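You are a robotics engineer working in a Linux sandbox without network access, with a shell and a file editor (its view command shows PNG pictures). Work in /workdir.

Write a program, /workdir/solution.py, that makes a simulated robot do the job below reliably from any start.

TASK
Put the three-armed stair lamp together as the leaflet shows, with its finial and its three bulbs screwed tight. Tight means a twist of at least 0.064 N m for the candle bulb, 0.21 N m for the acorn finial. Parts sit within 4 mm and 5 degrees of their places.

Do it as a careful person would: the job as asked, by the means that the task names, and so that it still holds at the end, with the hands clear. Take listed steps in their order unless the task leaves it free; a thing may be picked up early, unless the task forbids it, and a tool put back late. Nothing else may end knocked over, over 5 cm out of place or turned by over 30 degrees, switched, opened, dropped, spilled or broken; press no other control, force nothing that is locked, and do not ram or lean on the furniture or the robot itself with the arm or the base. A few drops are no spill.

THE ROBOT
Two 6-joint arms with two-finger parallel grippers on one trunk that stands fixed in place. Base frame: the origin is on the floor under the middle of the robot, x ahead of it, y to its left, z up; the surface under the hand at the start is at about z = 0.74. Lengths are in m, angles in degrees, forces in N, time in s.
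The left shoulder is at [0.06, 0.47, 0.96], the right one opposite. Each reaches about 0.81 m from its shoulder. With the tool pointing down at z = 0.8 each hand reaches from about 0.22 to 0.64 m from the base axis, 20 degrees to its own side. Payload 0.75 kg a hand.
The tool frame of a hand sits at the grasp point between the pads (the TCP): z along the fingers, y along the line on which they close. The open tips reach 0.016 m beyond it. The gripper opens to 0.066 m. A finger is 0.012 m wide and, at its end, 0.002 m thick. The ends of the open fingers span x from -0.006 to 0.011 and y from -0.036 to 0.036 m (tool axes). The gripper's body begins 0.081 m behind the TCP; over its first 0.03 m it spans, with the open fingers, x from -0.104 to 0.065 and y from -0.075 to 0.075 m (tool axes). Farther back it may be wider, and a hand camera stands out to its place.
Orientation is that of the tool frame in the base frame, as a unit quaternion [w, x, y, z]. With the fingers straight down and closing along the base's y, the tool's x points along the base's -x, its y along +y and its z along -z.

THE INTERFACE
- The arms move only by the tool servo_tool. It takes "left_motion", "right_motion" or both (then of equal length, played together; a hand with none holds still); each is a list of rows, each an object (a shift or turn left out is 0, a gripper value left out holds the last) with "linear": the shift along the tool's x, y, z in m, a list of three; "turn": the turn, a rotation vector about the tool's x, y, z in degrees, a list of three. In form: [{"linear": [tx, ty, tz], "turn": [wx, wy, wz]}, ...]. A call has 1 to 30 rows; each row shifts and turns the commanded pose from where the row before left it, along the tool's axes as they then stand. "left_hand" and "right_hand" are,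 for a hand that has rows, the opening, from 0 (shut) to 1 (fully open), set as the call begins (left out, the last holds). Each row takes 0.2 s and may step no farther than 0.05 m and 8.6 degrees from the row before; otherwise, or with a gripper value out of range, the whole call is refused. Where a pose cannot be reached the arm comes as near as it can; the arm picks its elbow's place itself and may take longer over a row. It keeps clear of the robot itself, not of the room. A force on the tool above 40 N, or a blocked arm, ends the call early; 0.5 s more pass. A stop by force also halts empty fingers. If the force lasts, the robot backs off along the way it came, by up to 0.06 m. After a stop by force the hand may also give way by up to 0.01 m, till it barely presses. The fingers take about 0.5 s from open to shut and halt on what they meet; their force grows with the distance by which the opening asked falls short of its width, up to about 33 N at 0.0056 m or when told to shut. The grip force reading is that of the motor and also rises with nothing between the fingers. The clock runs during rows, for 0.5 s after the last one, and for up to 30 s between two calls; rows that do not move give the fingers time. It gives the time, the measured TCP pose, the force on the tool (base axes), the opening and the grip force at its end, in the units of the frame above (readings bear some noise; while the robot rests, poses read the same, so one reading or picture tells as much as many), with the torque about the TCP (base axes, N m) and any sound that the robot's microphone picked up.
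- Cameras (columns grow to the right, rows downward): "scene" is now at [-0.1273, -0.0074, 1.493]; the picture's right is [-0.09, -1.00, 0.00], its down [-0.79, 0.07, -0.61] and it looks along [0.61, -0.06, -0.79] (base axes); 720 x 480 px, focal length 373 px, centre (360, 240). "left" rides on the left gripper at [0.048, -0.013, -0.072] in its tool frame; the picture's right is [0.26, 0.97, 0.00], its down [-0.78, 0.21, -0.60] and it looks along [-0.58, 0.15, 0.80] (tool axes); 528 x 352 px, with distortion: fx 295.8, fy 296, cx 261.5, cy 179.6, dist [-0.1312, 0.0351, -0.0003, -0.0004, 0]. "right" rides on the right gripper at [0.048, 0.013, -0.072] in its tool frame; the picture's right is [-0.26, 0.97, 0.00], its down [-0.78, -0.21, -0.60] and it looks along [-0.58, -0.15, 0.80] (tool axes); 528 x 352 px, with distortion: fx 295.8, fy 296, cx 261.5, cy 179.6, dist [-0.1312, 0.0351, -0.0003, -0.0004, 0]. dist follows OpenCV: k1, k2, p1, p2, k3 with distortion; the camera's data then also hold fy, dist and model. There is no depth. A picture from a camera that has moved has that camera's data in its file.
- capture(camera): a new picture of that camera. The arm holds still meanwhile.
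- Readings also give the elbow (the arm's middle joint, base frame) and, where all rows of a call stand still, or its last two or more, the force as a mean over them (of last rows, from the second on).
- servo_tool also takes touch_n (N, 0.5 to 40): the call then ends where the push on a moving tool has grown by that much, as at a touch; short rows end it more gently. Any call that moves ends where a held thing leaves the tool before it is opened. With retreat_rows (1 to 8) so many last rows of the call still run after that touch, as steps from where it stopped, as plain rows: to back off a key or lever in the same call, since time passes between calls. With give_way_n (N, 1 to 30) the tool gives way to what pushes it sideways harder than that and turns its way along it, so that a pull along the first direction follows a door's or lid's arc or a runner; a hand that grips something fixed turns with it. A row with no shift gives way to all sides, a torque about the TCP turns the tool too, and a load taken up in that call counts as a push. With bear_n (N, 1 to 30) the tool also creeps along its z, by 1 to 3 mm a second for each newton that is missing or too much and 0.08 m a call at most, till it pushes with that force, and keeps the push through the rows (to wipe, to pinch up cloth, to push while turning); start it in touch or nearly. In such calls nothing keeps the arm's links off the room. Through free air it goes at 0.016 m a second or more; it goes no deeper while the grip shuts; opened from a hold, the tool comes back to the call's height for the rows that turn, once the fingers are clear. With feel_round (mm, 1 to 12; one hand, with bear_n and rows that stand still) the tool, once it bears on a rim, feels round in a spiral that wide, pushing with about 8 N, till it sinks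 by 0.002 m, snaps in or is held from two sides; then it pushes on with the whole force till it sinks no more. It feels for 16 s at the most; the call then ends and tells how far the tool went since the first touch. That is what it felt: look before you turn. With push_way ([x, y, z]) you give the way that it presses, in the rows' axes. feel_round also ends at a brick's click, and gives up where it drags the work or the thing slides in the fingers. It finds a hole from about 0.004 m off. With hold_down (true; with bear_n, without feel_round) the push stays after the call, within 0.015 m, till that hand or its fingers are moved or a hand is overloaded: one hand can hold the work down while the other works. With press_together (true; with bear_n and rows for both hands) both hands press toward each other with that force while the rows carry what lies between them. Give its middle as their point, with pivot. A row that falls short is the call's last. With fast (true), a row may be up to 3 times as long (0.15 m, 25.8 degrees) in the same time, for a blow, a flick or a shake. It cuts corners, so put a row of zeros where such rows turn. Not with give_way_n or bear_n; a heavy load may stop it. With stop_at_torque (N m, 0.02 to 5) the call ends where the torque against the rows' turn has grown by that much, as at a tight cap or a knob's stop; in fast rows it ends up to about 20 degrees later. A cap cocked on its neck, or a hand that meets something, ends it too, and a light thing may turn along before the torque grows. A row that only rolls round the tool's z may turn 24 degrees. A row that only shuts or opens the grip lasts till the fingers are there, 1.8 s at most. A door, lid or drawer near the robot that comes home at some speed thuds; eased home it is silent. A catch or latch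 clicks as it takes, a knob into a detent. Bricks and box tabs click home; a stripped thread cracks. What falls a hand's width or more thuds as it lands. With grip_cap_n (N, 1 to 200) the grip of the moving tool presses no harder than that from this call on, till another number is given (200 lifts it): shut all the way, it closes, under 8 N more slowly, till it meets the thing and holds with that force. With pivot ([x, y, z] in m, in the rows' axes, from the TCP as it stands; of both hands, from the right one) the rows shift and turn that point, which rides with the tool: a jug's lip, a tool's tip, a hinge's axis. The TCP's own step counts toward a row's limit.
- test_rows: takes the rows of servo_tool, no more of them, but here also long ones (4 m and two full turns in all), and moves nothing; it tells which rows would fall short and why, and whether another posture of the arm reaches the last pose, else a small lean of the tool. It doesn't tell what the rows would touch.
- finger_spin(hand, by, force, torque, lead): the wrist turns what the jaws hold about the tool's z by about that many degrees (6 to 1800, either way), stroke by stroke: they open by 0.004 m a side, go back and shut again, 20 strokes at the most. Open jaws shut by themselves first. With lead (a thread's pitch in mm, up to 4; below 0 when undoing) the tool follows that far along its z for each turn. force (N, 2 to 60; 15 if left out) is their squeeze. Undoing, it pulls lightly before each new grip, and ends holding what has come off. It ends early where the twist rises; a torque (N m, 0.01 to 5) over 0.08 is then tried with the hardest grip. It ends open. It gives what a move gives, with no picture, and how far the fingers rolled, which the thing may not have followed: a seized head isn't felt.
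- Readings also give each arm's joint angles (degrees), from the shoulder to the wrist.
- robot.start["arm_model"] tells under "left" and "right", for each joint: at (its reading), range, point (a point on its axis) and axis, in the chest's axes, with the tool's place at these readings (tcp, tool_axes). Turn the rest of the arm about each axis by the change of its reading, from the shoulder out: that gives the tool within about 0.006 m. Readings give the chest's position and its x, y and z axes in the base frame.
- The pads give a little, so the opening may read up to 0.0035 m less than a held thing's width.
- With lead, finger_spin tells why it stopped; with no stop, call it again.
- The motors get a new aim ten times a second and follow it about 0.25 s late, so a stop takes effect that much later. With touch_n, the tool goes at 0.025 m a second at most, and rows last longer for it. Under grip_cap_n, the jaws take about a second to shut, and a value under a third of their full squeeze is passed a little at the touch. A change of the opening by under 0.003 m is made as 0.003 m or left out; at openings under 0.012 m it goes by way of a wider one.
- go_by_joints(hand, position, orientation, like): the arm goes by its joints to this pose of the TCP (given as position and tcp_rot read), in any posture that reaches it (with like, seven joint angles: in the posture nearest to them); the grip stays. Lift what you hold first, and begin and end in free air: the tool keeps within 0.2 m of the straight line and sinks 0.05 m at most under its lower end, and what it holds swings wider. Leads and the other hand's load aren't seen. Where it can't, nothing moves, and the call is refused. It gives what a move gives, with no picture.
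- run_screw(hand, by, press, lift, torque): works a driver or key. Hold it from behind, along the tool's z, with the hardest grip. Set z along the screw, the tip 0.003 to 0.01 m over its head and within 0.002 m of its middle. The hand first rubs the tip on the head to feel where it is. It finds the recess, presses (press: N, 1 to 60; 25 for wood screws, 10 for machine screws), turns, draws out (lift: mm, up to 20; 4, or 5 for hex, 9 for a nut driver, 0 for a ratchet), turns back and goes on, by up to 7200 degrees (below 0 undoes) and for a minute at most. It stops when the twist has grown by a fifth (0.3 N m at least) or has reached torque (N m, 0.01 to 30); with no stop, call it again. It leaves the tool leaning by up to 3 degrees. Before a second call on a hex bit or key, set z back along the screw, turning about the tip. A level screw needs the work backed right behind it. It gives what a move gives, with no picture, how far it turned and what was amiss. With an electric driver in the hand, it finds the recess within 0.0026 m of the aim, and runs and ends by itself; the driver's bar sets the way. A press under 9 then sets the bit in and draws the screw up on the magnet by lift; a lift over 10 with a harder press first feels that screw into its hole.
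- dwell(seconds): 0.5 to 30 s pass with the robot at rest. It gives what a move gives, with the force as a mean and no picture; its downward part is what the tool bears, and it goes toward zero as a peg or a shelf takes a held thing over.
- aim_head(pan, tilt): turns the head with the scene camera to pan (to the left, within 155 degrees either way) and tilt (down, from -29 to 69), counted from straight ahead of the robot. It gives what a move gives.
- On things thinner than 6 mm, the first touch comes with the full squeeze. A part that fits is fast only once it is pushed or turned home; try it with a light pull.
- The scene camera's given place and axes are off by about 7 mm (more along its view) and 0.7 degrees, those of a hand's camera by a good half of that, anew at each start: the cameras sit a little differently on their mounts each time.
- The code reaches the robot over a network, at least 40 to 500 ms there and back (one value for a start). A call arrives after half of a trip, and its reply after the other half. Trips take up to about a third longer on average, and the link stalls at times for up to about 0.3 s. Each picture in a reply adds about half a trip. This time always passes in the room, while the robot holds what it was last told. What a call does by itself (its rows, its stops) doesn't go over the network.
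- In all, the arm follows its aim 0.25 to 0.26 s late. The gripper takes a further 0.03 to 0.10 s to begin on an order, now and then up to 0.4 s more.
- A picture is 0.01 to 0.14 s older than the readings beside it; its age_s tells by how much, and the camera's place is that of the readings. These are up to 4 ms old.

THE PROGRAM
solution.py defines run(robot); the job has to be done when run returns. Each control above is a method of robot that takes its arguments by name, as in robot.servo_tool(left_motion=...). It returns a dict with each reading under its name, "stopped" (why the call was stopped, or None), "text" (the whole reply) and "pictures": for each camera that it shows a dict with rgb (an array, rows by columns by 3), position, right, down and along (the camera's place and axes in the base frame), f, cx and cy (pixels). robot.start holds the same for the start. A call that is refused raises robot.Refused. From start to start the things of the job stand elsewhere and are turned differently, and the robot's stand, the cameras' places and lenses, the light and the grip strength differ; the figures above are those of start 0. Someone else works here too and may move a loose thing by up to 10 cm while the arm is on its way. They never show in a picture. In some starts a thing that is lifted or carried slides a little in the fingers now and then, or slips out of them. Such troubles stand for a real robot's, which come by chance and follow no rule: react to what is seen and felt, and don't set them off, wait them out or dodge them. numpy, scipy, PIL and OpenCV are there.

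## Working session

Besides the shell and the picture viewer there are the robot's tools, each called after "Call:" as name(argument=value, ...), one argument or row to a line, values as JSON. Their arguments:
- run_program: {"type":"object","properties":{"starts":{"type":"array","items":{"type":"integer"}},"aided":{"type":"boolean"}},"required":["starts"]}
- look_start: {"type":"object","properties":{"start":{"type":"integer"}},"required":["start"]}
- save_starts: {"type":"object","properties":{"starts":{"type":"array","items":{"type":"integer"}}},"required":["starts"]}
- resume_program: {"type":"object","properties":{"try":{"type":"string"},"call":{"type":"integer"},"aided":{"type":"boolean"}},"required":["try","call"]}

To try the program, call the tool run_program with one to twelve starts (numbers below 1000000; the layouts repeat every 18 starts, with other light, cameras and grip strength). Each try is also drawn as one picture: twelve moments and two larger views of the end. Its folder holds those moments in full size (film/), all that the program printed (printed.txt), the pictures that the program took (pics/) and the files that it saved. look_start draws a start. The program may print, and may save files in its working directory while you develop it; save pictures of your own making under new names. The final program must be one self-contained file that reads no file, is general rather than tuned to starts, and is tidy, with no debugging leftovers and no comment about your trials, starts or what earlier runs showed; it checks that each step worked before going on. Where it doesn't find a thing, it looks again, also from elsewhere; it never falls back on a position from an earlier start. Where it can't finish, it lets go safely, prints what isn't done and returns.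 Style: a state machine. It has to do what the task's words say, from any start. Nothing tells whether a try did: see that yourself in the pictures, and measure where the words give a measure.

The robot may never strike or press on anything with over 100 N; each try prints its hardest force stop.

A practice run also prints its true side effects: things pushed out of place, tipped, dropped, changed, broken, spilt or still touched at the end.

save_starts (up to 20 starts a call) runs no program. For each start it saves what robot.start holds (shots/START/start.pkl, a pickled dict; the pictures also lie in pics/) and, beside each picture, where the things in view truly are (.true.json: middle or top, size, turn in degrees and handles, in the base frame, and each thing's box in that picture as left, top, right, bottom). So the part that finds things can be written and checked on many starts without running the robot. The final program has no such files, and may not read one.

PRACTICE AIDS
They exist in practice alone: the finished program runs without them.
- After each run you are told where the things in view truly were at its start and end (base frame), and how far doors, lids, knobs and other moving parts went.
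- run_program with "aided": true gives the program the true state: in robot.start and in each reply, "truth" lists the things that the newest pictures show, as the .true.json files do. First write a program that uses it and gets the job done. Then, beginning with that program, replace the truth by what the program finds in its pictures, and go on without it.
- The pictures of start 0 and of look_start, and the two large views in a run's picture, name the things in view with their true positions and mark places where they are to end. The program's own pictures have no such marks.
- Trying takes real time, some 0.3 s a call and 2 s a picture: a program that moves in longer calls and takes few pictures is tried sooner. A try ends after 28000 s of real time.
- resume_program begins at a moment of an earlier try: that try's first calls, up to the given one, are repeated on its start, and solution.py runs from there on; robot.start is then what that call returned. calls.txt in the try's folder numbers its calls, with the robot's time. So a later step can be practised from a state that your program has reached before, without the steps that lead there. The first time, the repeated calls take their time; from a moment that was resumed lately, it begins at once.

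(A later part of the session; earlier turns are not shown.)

```bash
cd /workdir && cat src/h_world.py
```

```text
# ---------------------------------------------------------------- the robot among the things

class Head:
    """The scene camera's pose as the robot gives it."""

    def __init__(self, picture):
        self.T = from_picture(picture)

    @staticmethod
    def jacobian():
        return np.zeros((6, Belief.SIZE))


class World:
    """All that is known about the robot and the table, kept up to date from pictures."""

    SEEN = 0.5

    def __init__(self, robot):
        self.robot, self.belief, self.rng = robot, Belief(), np.random.default_rng(0)
        self.kinds, self.open_fingers = catalogue(), Shape(finger_solids())
        self.lamp_room = Shape([Lathe([(0, 0), (160, 0), (160, 150), (0, 150)], BRASS)], 8 * MM)
        self.hands = [Hand(self.belief, self.call, robot.start, name) for name in ('left', 'right')]
        self.head = Head(robot.start['pictures']['scene'])
        self.eye = Body(self.belief, np.eye(4), self.head)
        self.eye.loosen(0.6, (5, 5, 9), self.eye.T)
        self.things = [Thing(self.belief, kind) for kind in self.kinds.values() for _ in range(kind.count)]
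        self.table_colours, self.table_sides, self.mirages = {}, None, []

    def call(self, tool, **arguments):
        try:
            reply = getattr(self.robot, tool)(**arguments)
        except self.robot.Refused as refusal:
            raise Refusal(f'{tool} was refused: {refusal}') from None
        if 'left_position' in reply:
            for hand in self.hands:
                hand.read(reply)
        return reply

    def all(self, name):
        return [thing for thing in self.things if thing.kind.name == name]

    def known(self, but=()):
        return [thing for thing in self.things if thing.known and thing not in but]

    def on_table(self, points):
        """How far each point (x, y) lies inside the table's edge."""
        return -(points @ self.table_sides[:, :2].T + self.table_sides[:, 2]).max(-1)

    # -- looking

    def find_table(self, view):
        """Takes the table's outline from the green that a view from the head shows."""
        green = cv2.morphologyEx((view.share[..., GREEN] > 0.6).astype(np.uint8), cv2.MORPH_OPEN, np.ones((5, 5)))
        _, patches, sizes, _ = cv2.connectedComponentsWithStats(green)
        pixels = np.argwhere(patches == 1 + np.argmax(sizes[1:, cv2.CC_STAT_AREA]))[:, ::-1]
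        outline = cv2.convexHull(pixels.astype(np.int32))[:, 0]
        self.table_sides = ConvexHull(view.on_level(outline, TABLE_Z)[:, :2]).equations

    def table_in(self, view):
        """The pixels of a view that look down on the table, well inside its edge."""
        pixels = np.mgrid[0:view.width:4, 0:view.height:4].T
        inside = self.on_table(view.on_level(pixels, TABLE_Z)[..., :2]) > 15 * MM
        return cv2.resize(inside.astype(np.uint8), (view.width, view.height), interpolation=cv2.INTER_NEAREST) > 0

    def picture(self, hand=None):
        """A new view from a hand's camera, or from the head."""
        name, camera = (hand.name, hand.camera) if hand else ('scene', self.eye)
        picture = self.call('capture', camera=name)['pictures'][name]
        if hand:
            hand.read_picture(picture)
        else:
            self.head.T = from_picture(picture)
        colour = table_colour(picture['rgb'])
        if colour is not None or name not in self.table_colours:
            self.table_colours[name] = np.array([137.0, 150.0, 124.0]) if colour is None else colour
        view = View(picture, camera.T, self.table_colours[name])
        view.camera = camera
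        return view

    def mask_robot(self, view):
        view.robot_depth[:] = 9
        for hand in self.hands:
            if view.camera is not hand.camera:
                for centre, radius in zip(*hand.balls()):
                    view.hide_behind(centre + CUBE * (0.85 * radius + 4 * MM), 1)
                continue
            depths = np.arange(16, -65, -4)
            sections = [[(x, y + hand.opening / MM / 2, z) for x in s[:2] for y in s[2:]]
                        for z, s in zip(depths, map(finger_section, depths))]
            for mirror in (1, -1):
                for piece in zip(sections, sections[1:]):
                    view.hide_behind(apply(hand.T, np.vstack(piece) * (MM, mirror * MM, MM)), 3)

    def find_fingers(self, hand, view):
        """Measures how the camera sits on the hand, from the open fingers in its picture."""
        relation = hand.fingers.against(hand.camera)
        spread = relation @ self.belief.P @ relation.T
        fit = best_fit(view, self.open_fingers, hand.T, spread, [], False, self.rng)
        if fit is None or fit.support < 0.4:
            return False
        self.belief.update(fit.rows @ relation, fit.values, fit.noise())
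        view.T = hand.camera.T
        return True

    def in_front_of(self, view, thing, T):
        """The known things that may hide parts of a thing at pose T."""
        eye, middle = view.T[:3, 3], apply(T, thing.shape.centre)
        way, found = unit(middle - eye), []
        for other in self.known(but=[thing]):
            to = other.middle - eye
            if norm(to - way * np.clip(to @ way, 0, norm(middle - eye))) < other.shape.radius + thing.shape.radius:
                found.append((other.shape, other.T))
        return found

    def measure(self, view, thing, thorough):
        """Fits a thing near where it is believed to be, and learns from that.

        Gives True if it is there, False if it is not, and None if this view cannot tell.
        """
        relation, others = thing.against(view.camera), self.in_front_of(view, thing, thing.T)
        spread, fit, play, merit = relation @ self.belief.P @ relation.T, None, None, -1
        for k, wider in enumerate(thing.plays()[:3 if thorough else 1]):
            tried = best_fit(view, thing.shape, thing.T, spread + wider, others, thing.kind.is_round, self.rng)
            if tried is None:
                return None
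            if tried.support * min(1, tried.edges / max((fit or tried).edges, 1) + 0.2) - 0.025 * k > merit:
                fit, play, merit = tried, wider, tried.support - 0.025 * k
        note_fit(self, view, thing, fit)
        if fit.support < self.SEEN or fit.edges < 20:
            return False if fit.support < 0.35 and fit.edges >= 30 else None
        if self.belief.surprise(fit.rows @ relation, fit.values, fit.noise()) > 25:
            if fit.support < 0.6:
                return None
            self.belief.P[thing.slot, thing.slot] += play + np.outer(fit.step, fit.step)
        self.learn(view, thing, fit)
        return True

    def learn(self, view, thing, fit):
        self.belief.update(fit.rows @ thing.against(view.camera), fit.values, fit.noise())
        view.T = view.camera.T

    def look(self, hand=None, first=()):
        """Takes a picture and measures all that it shows; gives the view, with the outcome for each thing."""
        view = self.picture(hand)
        self.mask_robot(view)
        sizes = {}
        for thing in self.known():
            middle = apply(inv(view.T), thing.middle)
            size = view.focal[0] * thing.shape.radius / norm(middle)
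            outside = np.abs(view.project(middle) - view.middle) - view.middle
            if middle[2] > 0 and outside.max() < size and (hand is None or norm(middle) < 0.45 or thing in first):
                sizes[thing] = size
        view.outcome = {}
        for thing in sorted(sizes, key=lambda t: (t.kind.name == 'leaflet', t in first, -sizes[t])):
            view.outcome[thing] = seen = self.measure(view, thing, thing in first)
            if seen is not None:
                thing.misses = 0 if seen else thing.misses + 1
        return view

    # -- keeping clear

    @staticmethod
    def gaps(centres, radii, obstacles, limit):
        """For each set of balls, its least distance from the obstacles (shape, pose), up to limit."""
        least = np.full(len(centres), limit)
        for shape, T in obstacles:
            offset = centres - apply(T, shape.centre)
            near = np.einsum('kni,kni->kn', offset, offset) < (shape.radius + radii + limit) ** 2
            sets, balls = np.nonzero(near)
            if len(sets):
                np.minimum.at(least, sets, shape.distance(apply(inv(T), centres[sets, balls])) - radii[balls])
        return least

    def obstacles(self, but=()):
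        return [(thing.shape, thing.T) for thing in self.known(but)]

    def clearance(self, hand, q, opening, obstacles, limit=30 * MM, others=True):
        """For each posture, how far the hand and arm stay from the table, the obstacles and the rest of the robot."""
        frames, gripper = hand.frames(q), gripper_balls(opening)
        limb = limb_balls(frames)
        centres = np.concatenate([apply(frames[-1], gripper[:, :3]), limb], 1)
        radii = np.r_[gripper[:, 3], LIMB_RADII]
        padded = radii + np.where(radii > 16 * MM, 4 * MM, 0)
        least = np.minimum(self.gaps(centres, padded, obstacles, limit), (centres[..., 2] - padded).min(1) - TABLE_Z)
        bench = np.maximum(centres[:, :len(gripper), 0] - 0.195, centres[:, :len(gripper), 2] - 0.84)
        least = np.minimum(least, (bench - padded[:len(gripper)]).min(1))
        body = centres[:, :len(BODY_BALLS) - 3, None]
        own = np.linalg.norm(body - limb[:, None], axis=3) - BODY_BALLS[:-3, 3, None] - (LIMB_RADII - 10 * MM)
        least = np.minimum(least, np.where(own.min((1, 2)) < 0, -1, 1))
        if others:
            there, sizes = self.other(hand).balls()
            big, large = radii > 10 * MM, sizes > 10 * MM
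            apart = np.linalg.norm(centres[:, big, None] - there[large], axis=3) - radii[big, None] - sizes[large]
            least = np.minimum(least, apart.min((1, 2)) - 40 * MM)
        return least

    def load_clearance(self, thing, poses, obstacles, limit=30 * MM):
        points = apply(poses, thing.shape.skin[:250])
        least = self.gaps(points, np.zeros(points.shape[1]), obstacles, limit)
        return np.minimum(least, points[..., 2].min(1) - TABLE_Z)

    def other(self, hand):
        return self.hands[1 - self.hands.index(hand)]

    # -- travelling

    def room_at(self, hand, q):
        """How far the hand and its load stay from all else; a load also keeps in from the table's edge."""
        obstacles = self.obstacles(but=[hand.load])
        room = self.clearance(hand, q, hand.opening, obstacles)
        if hand.load:
            poses = hand.frames(q)[-1] @ hand.load.local
            inside = self.on_table(apply(poses, hand.load.shape.centre[None])[:, 0, :2])
            room = np.min([room, self.load_clearance(hand.load, poses, obstacles), 0.3 * inside], 0)
        return room

    def route(self, hand, goal, margin):
        """Postures that lead to the goal by straight moves of the joints, clear of everything and as low as may be."""
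        def between(a, b):
            return np.linspace(a, b, 2 + int(np.abs((b - a) * (0.6, 0.6, 0.5, 0.25, 0.25, 0.12)).sum() / (12 * MM)))

        def free(a, b):
            q = between(a, b)
            tips = hand.frames(q)[-1][:, :3, 3]
            away = np.linalg.norm(tips[:, None] - tips[[0, -1]], axis=2)
            need = np.minimum(margin, (self.room_at(hand, q[[0, -1]]) - 3 * MM + 0.2 * away).min(1))
            return all((self.room_at(hand, q[k::3]) >= need[k::3]).all() for k in range(min(3, len(q))))

        def raised(q, height):
            for inward in (0, 0.3, 0.7):
                T = hand.frames(q)[-1]
                back = unit((shoulder(hand.side) - T[:3, 3]) * (1, 1, 0))
                higher = hand.posture_near(moved(T, height * (UP + inward * back)), q)
                if within_limits(higher):
                    return higher
            return q

        def exits(q):
            """The posture itself and those straight above it that can be reached from it, by height."""
            found, least = {0: q}, min(self.room_at(hand, q[None])[0], margin) - 3 * MM
            for height in (0.03, 0.06, 0.1, 0.15, 0.22):
                room = self.room_at(hand, between(q, raised(q, height)))
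                if room.min() >= least and room[-1] > margin / 2:
                    found[height] = raised(q, height)
            return found

        if free(hand.q, goal):
            return [goal]
        ups, downs = exits(hand.q), exits(goal)
        for up, down in sorted(((up, down) for up in ups for down in downs), key=lambda pair: sum(pair) + max(pair)):
            a, b = ups[up], downs[down]
            over = raised((a + b) / 2, 0.06)
            for stops in [[a, b]] + [[a, over, b]] * bool(self.room_at(hand, over[None])[0] > margin):
                if all(free(p, q) for p, q in zip(stops, stops[1:])):
                    return stops[not up:] + [goal] * bool(down)
        trees = [[[hand.q] * bool(up) + [a] for up, a in ups.items()],
                 [[goal] * bool(down) + [b] for down, b in downs.items()]]
        for _ in range(150):
            base = raised(hand.q + self.rng.uniform() * (goal - hand.q), self.rng.uniform(0.02, 0.25))
            q = np.clip(base + self.rng.normal(0, (12, 8, 8, 12, 12, 30)) * DEG, JOINT_LOW, JOINT_HIGH)
            if self.room_at(hand, q[None])[0] < margin:
                continue
            joined = []
            for tree in trees:
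                nearest = sorted(tree, key=lambda branch: norm(branch[-1] - q))[:2]
                joined.append(next((branch + [q] for branch in nearest if free(branch[-1], q)), None))
                tree += [joined[-1]] if joined[-1] else []
            if all(joined):
                return joined[0][1:] + joined[1][-2::-1]
        return None

    def travel(self, hand, goal):
        """Takes a hand through free air to a posture."""
        stops = self.route(hand, goal, 22 * MM) or self.route(hand, goal, 10 * MM)
        if stops is None:
            raise Trouble(f'no free way for the {hand.name} hand')
        for before, stop in zip([hand.q] + stops, stops):
            legs = int(np.ceil(np.abs((stop - before) * (1, 1, 1, 0.5, 0.7, 0.3)).max() / (40 * DEG)))
            for leg in range(1, legs + 1):
                q = before + (stop - before) * leg / legs
                if leg == legs or abs(q[4]) > 8 * DEG:
                    hand.jump(q)

    def park(self, hand):
        """Takes a hand out of the other's way and out of the head's view."""
        if np.abs(hand.q - PARKED).max() > 8 * DEG:
            self.travel(hand, PARKED)

    def viewpoints(self, hand, point, but=()):
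        """Postures from which a hand's camera has a point in view between its fingers, as (cost, hand, posture)."""
        yaw, pitch, distance = np.meshgrid(np.arange(0, 360, 22.5) * DEG, np.array([-15, 0, 15, 30, 45]) * DEG,
                                           (0.19, 0.24, 0.3))
        tools, distance = tool_facing(yaw.ravel(), pitch.ravel()), distance.ravel()
        cameras = tools @ hand.camera.local
        sight = cameras[:, :3, :3] @ unit((0.03 * hand.side, -0.17, 1))
        eyes = point - distance[:, None] * sight
        tools[:, :3, 3] = eyes - cameras[:, :3, 3]
        q = hand.postures(tools)[:, 0]
        cost = 0.3 * strain(q) + 25 * distance + (np.arccos(-sight[:, 2]) / (15 * DEG) - 2.2) ** 2 + 0.2 * np.abs(q - hand.q).sum(1)
        live = np.flatnonzero(np.isfinite(cost))
        live = live[self.clearance(hand, q[live], FULL_OPENING, self.obstacles(), others=False) > 25 * MM]
        for shape, T in self.obstacles(but):
            into = inv(T)
            cost[live] += 5 * shape.blocks(np.tile(apply(into, point), (len(live), 1)), apply(into, eyes[live]), 0.01)
        return [(cost[k], hand, q[k]) for k in live]

    def go_and_see(self, point, but=(), vary=0):
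        """Takes the camera that is best placed for it to a view of a point; gives its hand, or None."""
        views = [view for hand in self.hands for view in self.viewpoints(hand, point, but)]
        views.sort(key=lambda view: view[0] + self.rng.uniform(0, 2 * min(vary, 3)))
        for _, hand, q in views[:4]:
            self.park(self.other(hand))
            if self.route(hand, q, 22 * MM):
                self.travel(hand, q)
                if hand.opening < FULL_OPENING - 4 * MM:
                    hand.set_opening(FULL_OPENING)
                return hand
        return None
```

```bash
cd /workdir && cat src/j_plan.py
```

```text
# ---------------------------------------------------------------- choosing grasps and places

STANDOFF = 50 * MM
BLOCK_CORNER = np.array([-96, 7.8, -50.7]) * MM
CORNER_FIRST = np.array([-9, -9, 0]) * DEG
HALF_IN = 12 * MM


class Place:
    """Where a thing is, or is to be: a pose on a parent, which it enters from above by depth.

    The fit is close over the last stretch, named gate; peg is the point of the thing that must find the way in.
    """

    def __init__(self, local, parent=None, depth=0.0, gate=None, peg=(0, 0, 0), cost=0.0):
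        self.local, self.parent, self.depth, self.peg, self.cost = local, parent, depth, np.array(peg, float), cost
        self.gate = depth if gate is None else gate
        self.mouth = self.peg + self.gate * UP
        self.clear_height = max(depth, 15 * MM) + 25 * MM

    @property
    def T(self):
        return self.local if self.parent is None else self.parent.T @ self.local

    @property
    def in_lamp(self):
        return self.parent is not None and self.parent.kind.is_part


def holder_places(holder):
    if holder.kind.name == 'bulb holder':
        return [Place(T @ shift(z=6.5 * MM), holder, 13.5 * MM) for T in BULB_HOLES]
    return [Place(T @ shift(0, 90.5 * MM, 75 * MM) @ rz(np.pi / 2) @ ry(2.8 * DEG), holder, 6 * MM, peg=BLOCK_CORNER)
            for T in ARM_POCKETS]


def lamp_places(name, parent):
    """The places in the lamp for a kind of part, on the foot or on an arm."""
    if name == 'arm':
        return [Place(T @ shift(ARM_SPAN * MM, 0, SOCKET_TOP * MM), parent, 20.8 * MM, peg=BLOCK_CORNER) for T in SLOTS]
    if name == 'bulb':
        return [Place(shift(z=-7.7 * MM), parent, 7.7 * MM)]
    if name == 'shade':
        return [Place(shift(z=-29 * MM), parent, 89 * MM, 7.7 * MM)]
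    height = HUB_TOP + {'cover': 0, 'column': 28, 'finial': 88}[name]
    return [Place(shift(z=height * MM), parent, (ROD_TOP - height) * MM)]


def free_places(world, thing):
    """The places for a thing, in the lamp and in its holder, that no other has taken."""
    name = thing.kind.name
    places = [place for holder in world.all(name + ' holder') if holder.known for place in holder_places(holder)]
    if name in ('bulb', 'shade'):
        places += [place for arm in world.all('arm') if arm.in_lamp for place in lamp_places(name, arm)]
    elif name in ('arm', 'cover', 'column', 'finial'):
        places += [place for foot in world.all('foot') if foot.known for place in lamp_places(name, foot)]
    others = [other for other in world.all(name) if other.known and other is not thing]
    return [place for place in places if all(gap(place.T, other.T)[0] > 25 * MM for other in others)]


def find_seat(world, thing):
    """Notes the place, if any, in which a thing is seen to stand, and lets it ride with that."""
    thing.seat = None
    for place in free_places(world, thing):
        off = inv(place.T) @ thing.T
        peg = apply(off, place.peg) - place.peg
        if norm(peg[:2]) < 12 * MM and -8 * MM < peg[2] < place.depth + 8 * MM and lean(off) < 25 * DEG:
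            if thing.kind.is_round or abs(heading(off[:3, 0])) < 20 * DEG:
                thing.seat = place
    thing.pass_to(thing.seat.parent if thing.seat else None)


def opening_for(width):
    return np.minimum(FULL_OPENING, width + 22 * MM)


def strain(q):
    """How awkward postures are for fine work: stretched out, with a straight wrist, or twisted."""
    stretched, straight = np.maximum(55 * DEG - q[..., 2], 0), np.maximum(28 * DEG - np.abs(q[..., 4]), 0)
    cost = (stretched / (14 * DEG)) ** 2 + (straight / (8 * DEG)) ** 2 + 4 * (q[..., 4] < 0)
    cost += (q[..., 3] / (90 * DEG)) ** 2 + 0.3 * (q[..., 5] / np.pi) ** 2
    return np.where(within_limits(q) & (np.abs(q[..., 4]) > 12 * DEG), cost, np.inf)


def upright_frame(thing, T):
    """The pose of a round thing spun so that its y axis is level; that of another thing as it is."""
    if not thing.kind.is_round or abs(T[2, 2]) > 0.9:
        return T
    return T @ rz(np.arctan2(-T[2, 1], -T[2, 0]))


def on_block(grasps):
    """Whether these poses of the tool, in the frame of a lamp arm, hold it by its block."""
    return grasps[..., 0, 3] < -60 * MM


def blindness(hand, tools, point):
    """For each pose of the tool, a cost that grows as a point nears the border of the hand's pictures."""
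    seen = apply(inv(tools @ hand.camera.local), point[None])[:, 0]
    outward = (np.abs(seen[:, :2]) / np.maximum(seen[:, 2:], 1 * MM) / (0.95, 0.62)).max(1)
    return 6 * np.clip((outward - 0.55) / 0.4, 0, 1.5) ** 2


class Access:
    """The cost, for one hand, of each grasp of a thing at a place, with the posture that it takes.

    The grasps are the tool's poses in the thing's frame: those of its kind unless others are given, with their width.
    """

    def __init__(self, world, hand, thing, place, obstacles, grasps=None, width=None):
        held = grasps is not None
        if not held:
            grasps, width = thing.kind.grasps, thing.kind.width
        self.hand, self.place, self.frame = hand, place, upright_frame(thing, place.T)
        self.tools, width = self.frame @ grasps, np.broadcast_to(width, len(grasps))
        last, extra = self.tools.copy(), 0
        if place.gate:
            extra = blindness(hand, shift(z=place.gate + 8 * MM) @ self.tools, apply(place.T, place.mouth))
        if place.peg.any():
            extra += np.where(on_block(grasps), 0, 3 * (1 + grasps[:, 1, 1]) + 14 * place.in_lamp)
            last[on_block(grasps), 2, 3] += (HALF_IN + 3 * MM) * place.in_lamp
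        stages = [(last, opening_for(width)), (shift(z=place.clear_height) @ self.tools, width),
                  (last @ shift(z=-STANDOFF), opening_for(width))]
        if place.peg.any():
            tipped = turned(self.frame, self.frame[:3, :3] @ CORNER_FIRST, apply(self.frame, place.peg))
            stages.append((moved(tipped, (place.depth - 2 * MM) * UP) @ grasps, width))
        q = hand.postures(np.stack([poses for poses, _ in stages]))
        cost = np.where(np.abs(q - q[0]).max((0, 3)) < 45 * DEG, strain(q).max(0), np.inf)
        branch, rows = np.argmin(cost, 1), np.arange(len(grasps))
        q, self.cost = q[:, rows, branch], cost[rows, branch]
        self.q = q[0]
        slant = np.arccos(np.clip(-self.tools[:, 2, 2], -1, 1))
        self.cost += np.where(slant < 80 * DEG, (slant / (55 * DEG)) ** 2 + extra, np.inf)
        for stage, (_, openings) in enumerate(stages):
            for opening in np.unique(openings):
                live = np.flatnonzero(np.isfinite(self.cost) & (openings == opening))
                if not len(live):
                    continue
                room = world.clearance(hand, q[stage, live], opening, obstacles, 12 * MM, others=False)
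                self.cost[live] += np.where(room > 1 * MM, ((12 * MM - room) / (8 * MM)) ** 2, np.inf)
                if stage == 0 and not held:
                    balls = gripper_balls(opening)
                    room = world.gaps(apply(grasps[live], balls[:, :3]), balls[:, 3], [(thing.shape, np.eye(4))], 5 * MM)
                    self.cost[live[room < 2 * MM]] = np.inf
        self.cost += world.rng.uniform(0, min(thing.troubles, 3), len(grasps))
        self.best = int(np.argmin(self.cost))
        self.open = np.isfinite(self.cost[self.best])


class Move:
    """One hand's way to take a thing from one place to another."""

    def __init__(self, kind, source, target):
        self.hand, self.source, self.target = source.hand, source, target
        putting = np.repeat(target.cost.reshape(-1, YAWS).min(1), YAWS) if kind.is_round else target.cost
        self.grasp = int(np.argmin(source.cost + putting))
        self.cost = source.cost[self.grasp] + putting[self.grasp]


def free_spots(world, radius, obstacles, wishes):
    """For each wished place, a nearby one on the table with room for a thing of this radius and a hand."""
    grid = np.mgrid[0.24:0.68:0.015, -0.62:0.62:0.015].reshape(2, -1).T
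    grid = grid[world.on_table(grid) > radius + 20 * MM]
    column = np.stack([np.c_[grid, np.full(len(grid), TABLE_Z + z)] for z in (0.01, 0.04, 0.08, 0.14)], 1)
    room = world.gaps(column, radius + np.array([0, 0, 0.01, 0.03]), obstacles, 45 * MM)
    spots = []
    for wish in wishes:
        cost = np.linalg.norm(grid - wish, axis=1) - 3 * room + np.where(room < 12 * MM, np.inf, 0)
        if len(cost) and np.isfinite(cost.min()):
            spot = grid[np.argmin(cost)]
            spots += [spot] if all(norm(spot - other) > 0.04 for other in spots) else []
    return spots


def stopovers(world, thing, obstacles):
    """Places where a thing can be put down and taken anew."""
    kind, places = thing.kind, []
    wishes = [(0.3, 0), (0.45, 0)] + [(x, side * y) for side in (1, -1)
                                      for x, y in ((0.3, 0.2), (0.48, 0.16), (0.32, 0.38), (0.5, 0.4))]
    for spot in free_spots(world, thing.shape.radius, obstacles, wishes):
        for rest in kind.stable_rests():
            lying = lean(rest) > 1 * DEG
            places += [Place(shift(*spot, TABLE_Z) @ rz(yaw) @ rest, cost=2.0 * lying + 6 * norm(spot - (0.38, 0)))
                       for yaw in (np.arange(8) * np.pi / 4 if lying else [0])]
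    for place in free_places(world, thing):
        rest = [(shape, T) for shape, T in obstacles if shape is not place.parent.shape]
        if not place.in_lamp and world.load_clearance(thing, place.T[None], rest)[0] > 3 * MM:
            place.cost = 1.0
            places.append(place)
    return places


def first_move(world, thing, goals, keep_free=()):
    """The cost of the cheapest chain of moves that brings a thing to one of the goals, and its first move."""
    regrasp = 7.0
    obstacles = world.obstacles(but=[thing])

    def accesses(place):
        return [Access(world, hand, thing, place, obstacles) for hand in world.hands]

    def cheapest(sources, ends):
        """From the accesses of one place to any of (accesses, cost of the rest)."""
        options = [(Move(thing.kind, source, target), rest) for targets, rest in ends
                   for source, target in zip(sources, targets) if source.open and target.open]
        return min(((move.cost + rest, move) for move, rest in options), key=lambda o: o[0], default=(np.inf, None))

    here = accesses(thing.place)
    if not any(access.open for access in here):
        return np.inf, None
    ends = [(accesses(goal), goal.cost) for goal in goals]
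    cost, move = cheapest(here, ends)
    if cost > regrasp + 1 + min(goal.cost for goal in goals):
        stops = [accesses(place) for place in stopovers(world, thing, obstacles + list(keep_free))]
        reach = ends
        for _ in range(2):
            reach = [(stop, regrasp + stop[0].place.cost + cheapest(stop, reach)[0]) for stop in stops]
            reach = ends + sorted((end for end in reach if np.isfinite(end[1])), key=lambda end: end[1])[:40]
            cost, move = cheapest(here, reach)
            if cost < 2 * regrasp + 2:
                break
    return cost, move


# ---------------------------------------------------------------- choosing where the lamp stands

FOOT_RADIUS, LAMP_RADIUS = 70 * MM, 136 * MM


class Site:
    """The best spot for the foot: one where every screwed part can be reached from straight above."""

    def __init__(self, world):
        foot = world.all('foot')[0]
        here, upright = foot.T[:2, 3], rz(heading(foot.T[:3, 0]))
        spots = np.vstack([here, np.mgrid[0.32:0.56:0.01, -0.24:0.245:0.01].reshape(2, -1).T])
        way = np.linalg.norm(spots - here, axis=1)
        cost = 8 * way + 4 * (way > 0) + np.where(world.on_table(spots) > FOOT_RADIUS + 10 * MM, 0, np.inf)
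        sockets = [apply(upright @ T, (ARM_SPAN * MM, 0, 0.18)) for T in SLOTS]
        for point in sockets + [0.235 * UP]:
            tools = np.tile(TOOL_DOWN, (len(spots), 1, 1))
            tools[:, :3, 3] = np.c_[spots, np.full(len(spots), TABLE_Z)] + point
            elbows = np.nan_to_num([hand.postures(tools)[:, 0, 2] for hand in world.hands])
            cost += np.where(elbows.max(0) > 30 * DEG, (np.maximum(55 * DEG - elbows.max(0), 0) / (14 * DEG)) ** 2, 99)
        arms = np.mean([arm.middle for arm in world.all('arm')], 0)
        hand = min(world.hands, key=lambda hand: norm(arms - shoulder(hand.side)))
        for T in SLOTS:
            by_block = upright @ T @ shift(ARM_SPAN * MM, 0, SOCKET_TOP * MM + 0.04) @ world.kinds['arm'].grasps[-2]
            tools = np.array([moved(by_block, (*spot, TABLE_Z)) for spot in spots])
            elbows = np.nan_to_num(hand.postures(tools)[:, 0, 2])
            cost += np.where(elbows > 28 * DEG, (np.maximum(50 * DEG - elbows, 0) / (10 * DEG)) ** 2, 20)
        for hand in world.hands:
            farthest = np.max([np.linalg.norm(spots + s[:2] - shoulder(hand.side)[:2], axis=1) for s in sockets], 0)
            cost += 25 * np.clip(farthest - 0.64, 0, 0.12)
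        track = here + np.linspace(0, 1, 12)[:, None, None] * (spots - here)
        blocking = {}
        for thing in world.known(but=[foot]):
            outline = apply(thing.T, thing.shape.skin[:150])[:, :2]
            apart = np.linalg.norm(track[..., None, :] - outline, axis=3).min(2)
            passing = (apart[1:].min(0) < np.minimum(FOOT_RADIUS + 12 * MM, apart[0] - 1 * MM)) & (way > 0)
            if thing.kind.is_part:
                blocking[thing] = passing | (apart[-1] < LAMP_RADIUS + (35 if thing.kind.name == 'shade' else 15) * MM)
                cost += 2.5 * blocking[thing]
            else:
                room = apart[-1] - (LAMP_RADIUS if thing.kind.name == 'leaflet' else FOOT_RADIUS + 10 * MM)
                cost += 99 * (passing | (room < 0)) + 30 * np.maximum(0.09 - room, 0)
        best = np.argmin(cost)
        self.cost, self.reached = cost[best], best == 0
        self.place = Place(shift(*spots[best], TABLE_Z) @ upright)
        self.in_the_way = [thing for thing, blocks in blocking.items() if blocks[best]]
        self.keep_free = [(world.lamp_room, self.place.T)] + [(foot.shape, shift(*spot, TABLE_Z))
                                                               for spot in track[:, best]]
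```

```bash
cd /workdir && cat src/k_carry.py
```

```text
# ---------------------------------------------------------------- handling one thing

class Grasp:
    """One hand's hold on one thing, from the approach to the release."""

    def __init__(self, world, thing, source, row):
        self.world, self.thing, self.kind, self.hand = world, thing, thing.kind, source.hand
        self.source, self.q = source.place, source.q[row]
        self.relation = inv(thing.T) @ source.tools[row]
        self.width, self.point = thing.kind.width[row], thing.kind.points[row]
        self.held, self.rescues, self.over = 0.0, 0, True
        say('take', self.kind.name, world.things.index(thing), self.hand.name, 'pitch', self.kind.pitch[row] / DEG, 'yaw', self.kind.yaw[row] / DEG, 'cost', source.cost[row], self.q / DEG)

    def tool(self, back=0.0):
        return self.thing.T @ self.relation @ shift(z=-back)

    def see(self, *more):
        return self.world.look(self.hand, [*more, self.thing]).outcome.get(self.thing)

    def approach(self):
        world, hand = self.world, self.hand
        world.park(world.other(hand))
        hand.set_opening(opening_for(self.width))
        world.travel(hand, hand.posture_near(self.tool(STANDOFF), self.q))
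        for back, pace in ((26 * MM, 20 * MM), (0, 6 * MM)):
            if not self.see():
                self.thing.checked = False
                raise Trouble(f'the {self.kind.name} is not where it was')
            self.over = False
            hand.glide(self.tool(back), pace)
        hand.settle(self.tool(), within=1 * MM, tries=3)
        say('settled', untwist(inv(self.tool()) @ hand.T) / ([DEG] * 3 + [MM] * 3))

    def close(self):
        hand, thing = self.hand, self.thing
        thing.pass_to(hand)
        hand.set_opening(0, self.kind.squeeze)
        say('grip', hand.opening / MM, self.width / MM)
        if not -5.5 * MM < hand.opening - self.width < 2 * MM:
            thing.pass_to(self.source.parent)
            thing.checked = False
            raise Trouble(f'the fingers did not close on the {self.kind.name} as they should')
        hand.load, thing.grip, thing.seat, thing.tight, self.held = thing, self.point, None, False, hand.opening
        point = apply(thing.T, self.point)
        frame = pose(hand.T[:3, :3], point)
        thing.loosen((2, 0.7, 2), (0.3, 2, 0.3), frame)
        centred = moved(thing.T, -apply(inv(hand.T), point)[1] * hand.T[:3, 1])
        thing.pull(centred, 1e3, (1e3, 0.2, 1e3), frame, hand)

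    def watch(self, pivot, *more):
        """Measures the thing in the hand, where it may have turned by about this many degrees."""
        frame = pose(self.hand.T[:3, :3], apply(self.thing.T, self.point))
        self.thing.loosen(pivot * np.array([0.3, 1, 0.3]), 0.1 * pivot, frame)
        if not any(self.see(*more) for _ in range(2)):
            raise Trouble(f'the {self.kind.name} does not show in the fingers as it should')

    def lift(self):
        self.hand.glide(moved(self.hand.T, self.source.clear_height * UP), 8 * MM, free=False)
        self.hand.learn_sag()
        self.watch(1)
        say('in hand', untwist(self.relation @ self.thing.local) / ([DEG] * 3 + [MM] * 3), 'sag', self.hand.sag / DEG)

    def drag(self, place):
        """Slides the thing over the table to a place; the growing lag of the arm supplies the force."""
        hand, thing = self.hand, self.thing
        sag, height = hand.sag, hand.T[2, 3]
        for _ in range(16):
            way = (place.T[:3, 3] - thing.T[:3, 3]) * (1, 1, 0)
            say('drag', way / MM, heading(thing.T[:3, 0]) / DEG, force(hand))
            if norm(way) < 6 * MM:
                break
            goal = moved(hand.T, unit(way) * min(norm(way), 35 * MM) + (height + 1 * MM - hand.T[2, 3]) * UP)
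            hand.glide(goal, 5 * MM, free=False)
            hand.learn_sag()
            thing.loosen(2, 1, shift(*hand.T[:3, 3]))
            self.see()
        hand.sag = sag

    def holds(self):
        return self.hand.opening > self.held - 4 * MM

    def rise(self):
        """Takes the held thing straight up until it is clear of all else."""
        hand, thing = self.hand, self.thing
        for _ in range(6):
            if self.world.load_clearance(thing, thing.T[None], self.world.obstacles(but=[thing]))[0] > 15 * MM:
                break
            hand.glide(moved(hand.T, 20 * MM * UP), 5 * MM, free=False)
        hand.learn_sag()

    def give_up(self, parent=None):
        """From now on the thing does not go with the hand."""
        thing = self.thing
        thing.pass_to(parent)
        self.hand.load = thing.grip = None
        thing.checked = False
        thing.loosen(1.5, 1.5, thing.level_frame)
        if thing.kind.name == 'foot':
            level = shift(*thing.T[:2, 3], TABLE_Z) @ rz(heading(thing.T[:3, 0]))
            thing.pull(level, (0.1, 0.1, 1e3), (1e3, 1e3, 0.1), shift(*thing.T[:3, 3]))

    def withdraw(self):
        """Opens the fingers and backs away along them."""
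        self.hand.set_opening(opening_for(self.width))
        self.over = True
        self.hand.glide(self.hand.T @ shift(z=-STANDOFF), 10 * MM)

    def release(self, parent=None):
        thing = self.thing
        self.hand.relax()
        self.give_up(parent)
        self.withdraw()
        thing.checked = bool(self.see())
        find_seat(self.world, thing)
        say('released', thing.checked, thing.seat and (inv(thing.seat.T) @ thing.T)[:3, 3] / MM, lean(thing.T) / DEG, truth_near(thing))

    def abandon(self):
        """Lowers the thing until it meets what is below it, and lets go."""
        hand, thing = self.hand, self.thing
        for _ in range(30):
            room = self.world.load_clearance(thing, thing.T[None], self.world.obstacles(but=[thing]))[0]
            if room < 1.5 * MM or not self.holds():
                break
            hand.glide(moved(hand.frames(hand.rest)[-1], -room * UP), 5 * MM, free=False)
        self.release()


class Screwing(Grasp):
    """A hold from straight above on a part that stands on its thread."""

    def __init__(self, world, thing):
        seat, kind = thing.seat, thing.kind
        place = Place(seat.local @ shift(z=(inv(seat.T) @ thing.T)[2, 3]), seat.parent)
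        options = [Access(world, hand, thing, place, world.obstacles(but=[thing])) for hand in world.hands]
        for access in options:
            access.cost += np.where(kind.pitch == 0, np.nan_to_num(access.q[:, 5] / (60 * DEG)) ** 2, np.inf)
        access = min(options, key=lambda option: option.cost.min())
        if not np.isfinite(access.cost.min()):
            raise Trouble(f'no hand reaches the {kind.name} from above')
        super().__init__(world, thing, access, np.argmin(access.cost))
        self.seat, self.on_seat = seat, inv(seat.T) @ access.tools[np.argmin(access.cost)]
        self.depth = self.point[2] - self.on_seat[2, 3] + place.T[2, 3] - seat.T[2, 3]

    @property
    def height(self):
        return (inv(self.seat.T) @ self.thing.T)[2, 3]

    def tool(self, back=0.0):
        return self.seat.T @ pose(self.on_seat[:3, :3], (self.height + self.point[2] - self.depth + back) * UP)

    def tighten(self):
        world, hand, thing, kind = self.world, self.hand, self.thing, self.kind
        for _ in range(6):
            r = world.call('finger_spin', hand=hand.name, by=720, force=30 if kind.name == 'finial' else 15, torque=kind.torque, lead=kind.lead)
            say('spin', [l for l in r['text'].split('\n') if not l.startswith(('left_', 'right_', 'chest', 'head'))], hand.q / DEG, hand.T[:3, 3] / MM)
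            hand.lose_aim()
            thing.loosen(2, (1, 1, 4), thing.level_frame)
            self.see(self.seat.parent)
            say('now', (inv(thing.seat.T) @ thing.T)[:3, 3] / MM, lean(thing.T) / DEG, truth_near(thing), truth_near(world.all('foot')[0]))
            if 'twist' in r['text']:
                break
        thing.tight = True
        self.withdraw()


class Setting:
    """Brings a held thing to the best of some places and sets it in. Heights count from where it is to end."""

    def __init__(self, grasp, places):
        self.grasp, self.world, self.hand, self.thing = grasp, grasp.world, grasp.hand, grasp.thing
        held = inv(self.thing.local)[None]
        if self.thing.kind.is_round:
            held = rz(np.arange(YAWS) * 2 * np.pi / YAWS + np.pi / 2 - heading(held[0, :3, 1])) @ held
        obstacles = self.world.obstacles(but=[self.thing])
        options = [Access(self.world, self.hand, self.thing, place, obstacles, held, grasp.width) for place in places]
        access = min(options, key=lambda a: a.cost[a.best] + a.place.cost, default=None)
        if access is None or not access.open:
            raise Trouble(f'the {self.thing.kind.name} cannot be set down as it is held')
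        self.place, self.q, self.tilt = access.place, access.q[access.best], np.zeros(3)
        self.spin = (inv(self.place.T) @ access.tools[access.best] @ self.thing.local)[:3, :3]
        say('put', self.thing.kind.name, 'on', self.place.parent and self.place.parent.kind.name, self.place.T[:3, 3] / MM, 'cost', access.cost[access.best], self.q / DEG)

    @property
    def peg(self):
        return apply(self.thing.local, self.place.peg)

    def spot(self, height, aside=(0, 0)):
        return apply(self.place.T, self.place.peg + (*aside, 0)) + height * UP

    def tool(self, height, aside=(0, 0)):
        R = self.place.T[:3, :3] @ exp(self.tilt) @ self.spin
        return pose(R, self.spot(height, aside)) @ shift(*-self.place.peg) @ inv(self.thing.local)

    @property
    def off(self):
        """How far the peg lies beside its way in."""
        d = apply(self.thing.T, self.place.peg) - self.spot(0)
        return (self.place.T[:3, :3].T @ (d - d[2] * UP))[:2]

    @property
    def height(self):
        return (apply(self.thing.T, self.place.peg) - self.spot(0))[2]

    def watch(self, pivot):
        self.grasp.watch(pivot, *filter(None, [self.place.parent]))
        self.say('seen')

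    def arrive(self):
        self.world.travel(self.hand, self.hand.posture_near(self.tool(self.place.clear_height), self.q))
        self.watch(1)
        if self.place.parent and self.place.parent.misses:
            raise Trouble(f'the {self.place.parent.kind.name} is not where it was')

    def hover(self, height, aside=(0, 0), within=0.8 * MM):
        """Comes down in short steps, each of which also mends the sideways error."""
        hand = self.hand
        q = hand.posture_near(self.tool(height - 6 * MM, aside), hand.q)
        if not within_limits(q) or self.world.clearance(hand, q[None], hand.opening,
                                                        self.world.obstacles(but=[self.thing]))[0] < 0:
            raise Trouble(f'no room to set the {self.thing.kind.name} in as it is held')
        if self.place.depth > height + 10 * MM:
            hand.settle(self.tool(self.place.depth + 8 * MM), self.peg, 2 * MM, 3)
            hand.slide_to(self.peg, self.spot(height + 10 * MM), 8 * MM)
        hand.settle(self.tool(height + 10 * MM, aside), self.peg, 3 * MM, 3)
        self.watch(0.5)
        hand.settle(self.tool(height + 8 * MM, aside), self.peg, 4 * MM, 2)
        for _ in range(7):
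            if self.height < height + 1 * MM and norm(self.off - aside) < within:
                break
            hand.slide_to(self.peg, self.spot(max(height, self.height - 3 * MM), aside))
        self.say('hover')

    def press(self, height, aside=(0, 0)):
        self.hand.slide_to(self.peg, self.spot(height, aside), 2.5 * MM, False)
        self.say('pressed')

    def wiggle(self, start, end, radius, rock=0.0, bias=0.0):
        """Circles while it presses from one height to another, and rocks by so many degrees."""
        poses = []
        for k in range(1, 25):
            size, angle = min(1, k / 3, (24 - k) / 6), k * np.pi / 4
            self.tilt = DEG * np.array([0.4 * size * rock * np.cos(0.75 * angle),
                                        size * rock * np.sin(0.75 * angle) - bias * min(1, k / 3), 0])
            aside = size * radius * np.array([np.cos(angle), np.sin(angle)])
            poses.append(self.tool(start + (end - start) * min(1, k / 18), aside))
        self.hand.follow(poses, False)
        self.say('wiggled')

    def straighten(self):
        """Rights a block whose corner is in the pocket, pressing it into that corner."""
        now = log((inv(self.place.T) @ self.thing.T)[:3, :3])[:2] / DEG
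        keys = np.array([(-5, -2.5, 2.5, *now), (-7, -2, 2, -4, max(now[1], -5)), (-10, 0, 0, 0, -2.5)])
        poses = []
        for row in np.vstack([np.linspace(keys[0], keys[1], 7)[1:], np.linspace(keys[1], keys[2], 5)[1:]]):
            self.tilt = np.r_[row[3:], 0] * DEG
            poses.append(self.tool(self.place.depth + row[0] * MM, row[1:3] * MM))
        self.hand.follow(poses, False)

    def enter_corner_first(self):
        """A square block finds its pocket tilted: one corner dips in and is drawn into the pocket's corner."""
        depth, inside = self.place.depth, np.array([3.2, -3.2]) * MM
        self.tilt = CORNER_FIRST
        self.hover(depth + 3 * MM, inside, 1.5 * MM)
        self.press(depth - 5 * MM, inside)
        self.press(depth - 5.5 * MM, -0.7 * inside)
        self.watch(3)
        if self.height > depth - 0.7 * MM or norm(self.off) > 3.5 * MM:
            return False
        self.straighten()
        self.watch(3)
        return self.height < depth - 3 * MM and norm(self.off) < 3.5 * MM

    def enter_straight(self):
        gate = self.place.gate
        self.hover(gate + 2 * MM)
        self.press(gate - 5 * MM)
        self.watch(2)
        if self.height > gate - 3 * MM:
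            self.wiggle(self.height - 2 * MM, self.height - 3 * MM, 2 * MM)
            self.watch(2)
        return self.height < gate - 3 * MM

    def enter(self):
        if self.place.depth == 0:
            self.hover(5 * MM, within=3 * MM)
            return
        for _ in range(4):
            if self.enter_corner_first() if self.place.peg.any() else self.enter_straight():
                return
            self.hand.glide(moved(self.hand.T, 15 * MM * UP), 5 * MM, free=False)
            self.hand.learn_sag()
            self.watch(2)
        raise Trouble(f'the {self.thing.kind.name} does not find its way in')

    def lower(self):
        """Presses on lightly until the thing is down or goes no farther."""
        stuck = 0
        for _ in range(20):
            before = self.height
            if self.place.peg.any():
                if before < 1.5 * MM:
                    break
                self.wiggle(before - 1 * MM, max(before - 12 * MM, -3 * MM), 1.2 * MM, 2.5, 1.5)
                self.watch(3)
            else:
                step = 7 if before < 16 * MM or before > self.place.gate - 18 * MM else 14
                goal = max(before - step * MM, -3 * MM)
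                self.press(goal)
                if self.height < 1 * MM:
                    break
                if self.height > max(goal + 3 * MM, 2.5 * MM) and self.place.depth:
                    self.wiggle(self.height - 1 * MM, self.height - 4 * MM, (2 + 0.5 * stuck) * MM)
                    self.watch(1)
            stuck = stuck + 1 if self.height > before - 1 * MM else 0
            if stuck >= (1 if self.height < 2.5 * MM or self.thing.kind.torque else 3):
                break
        self.watch(1)
```

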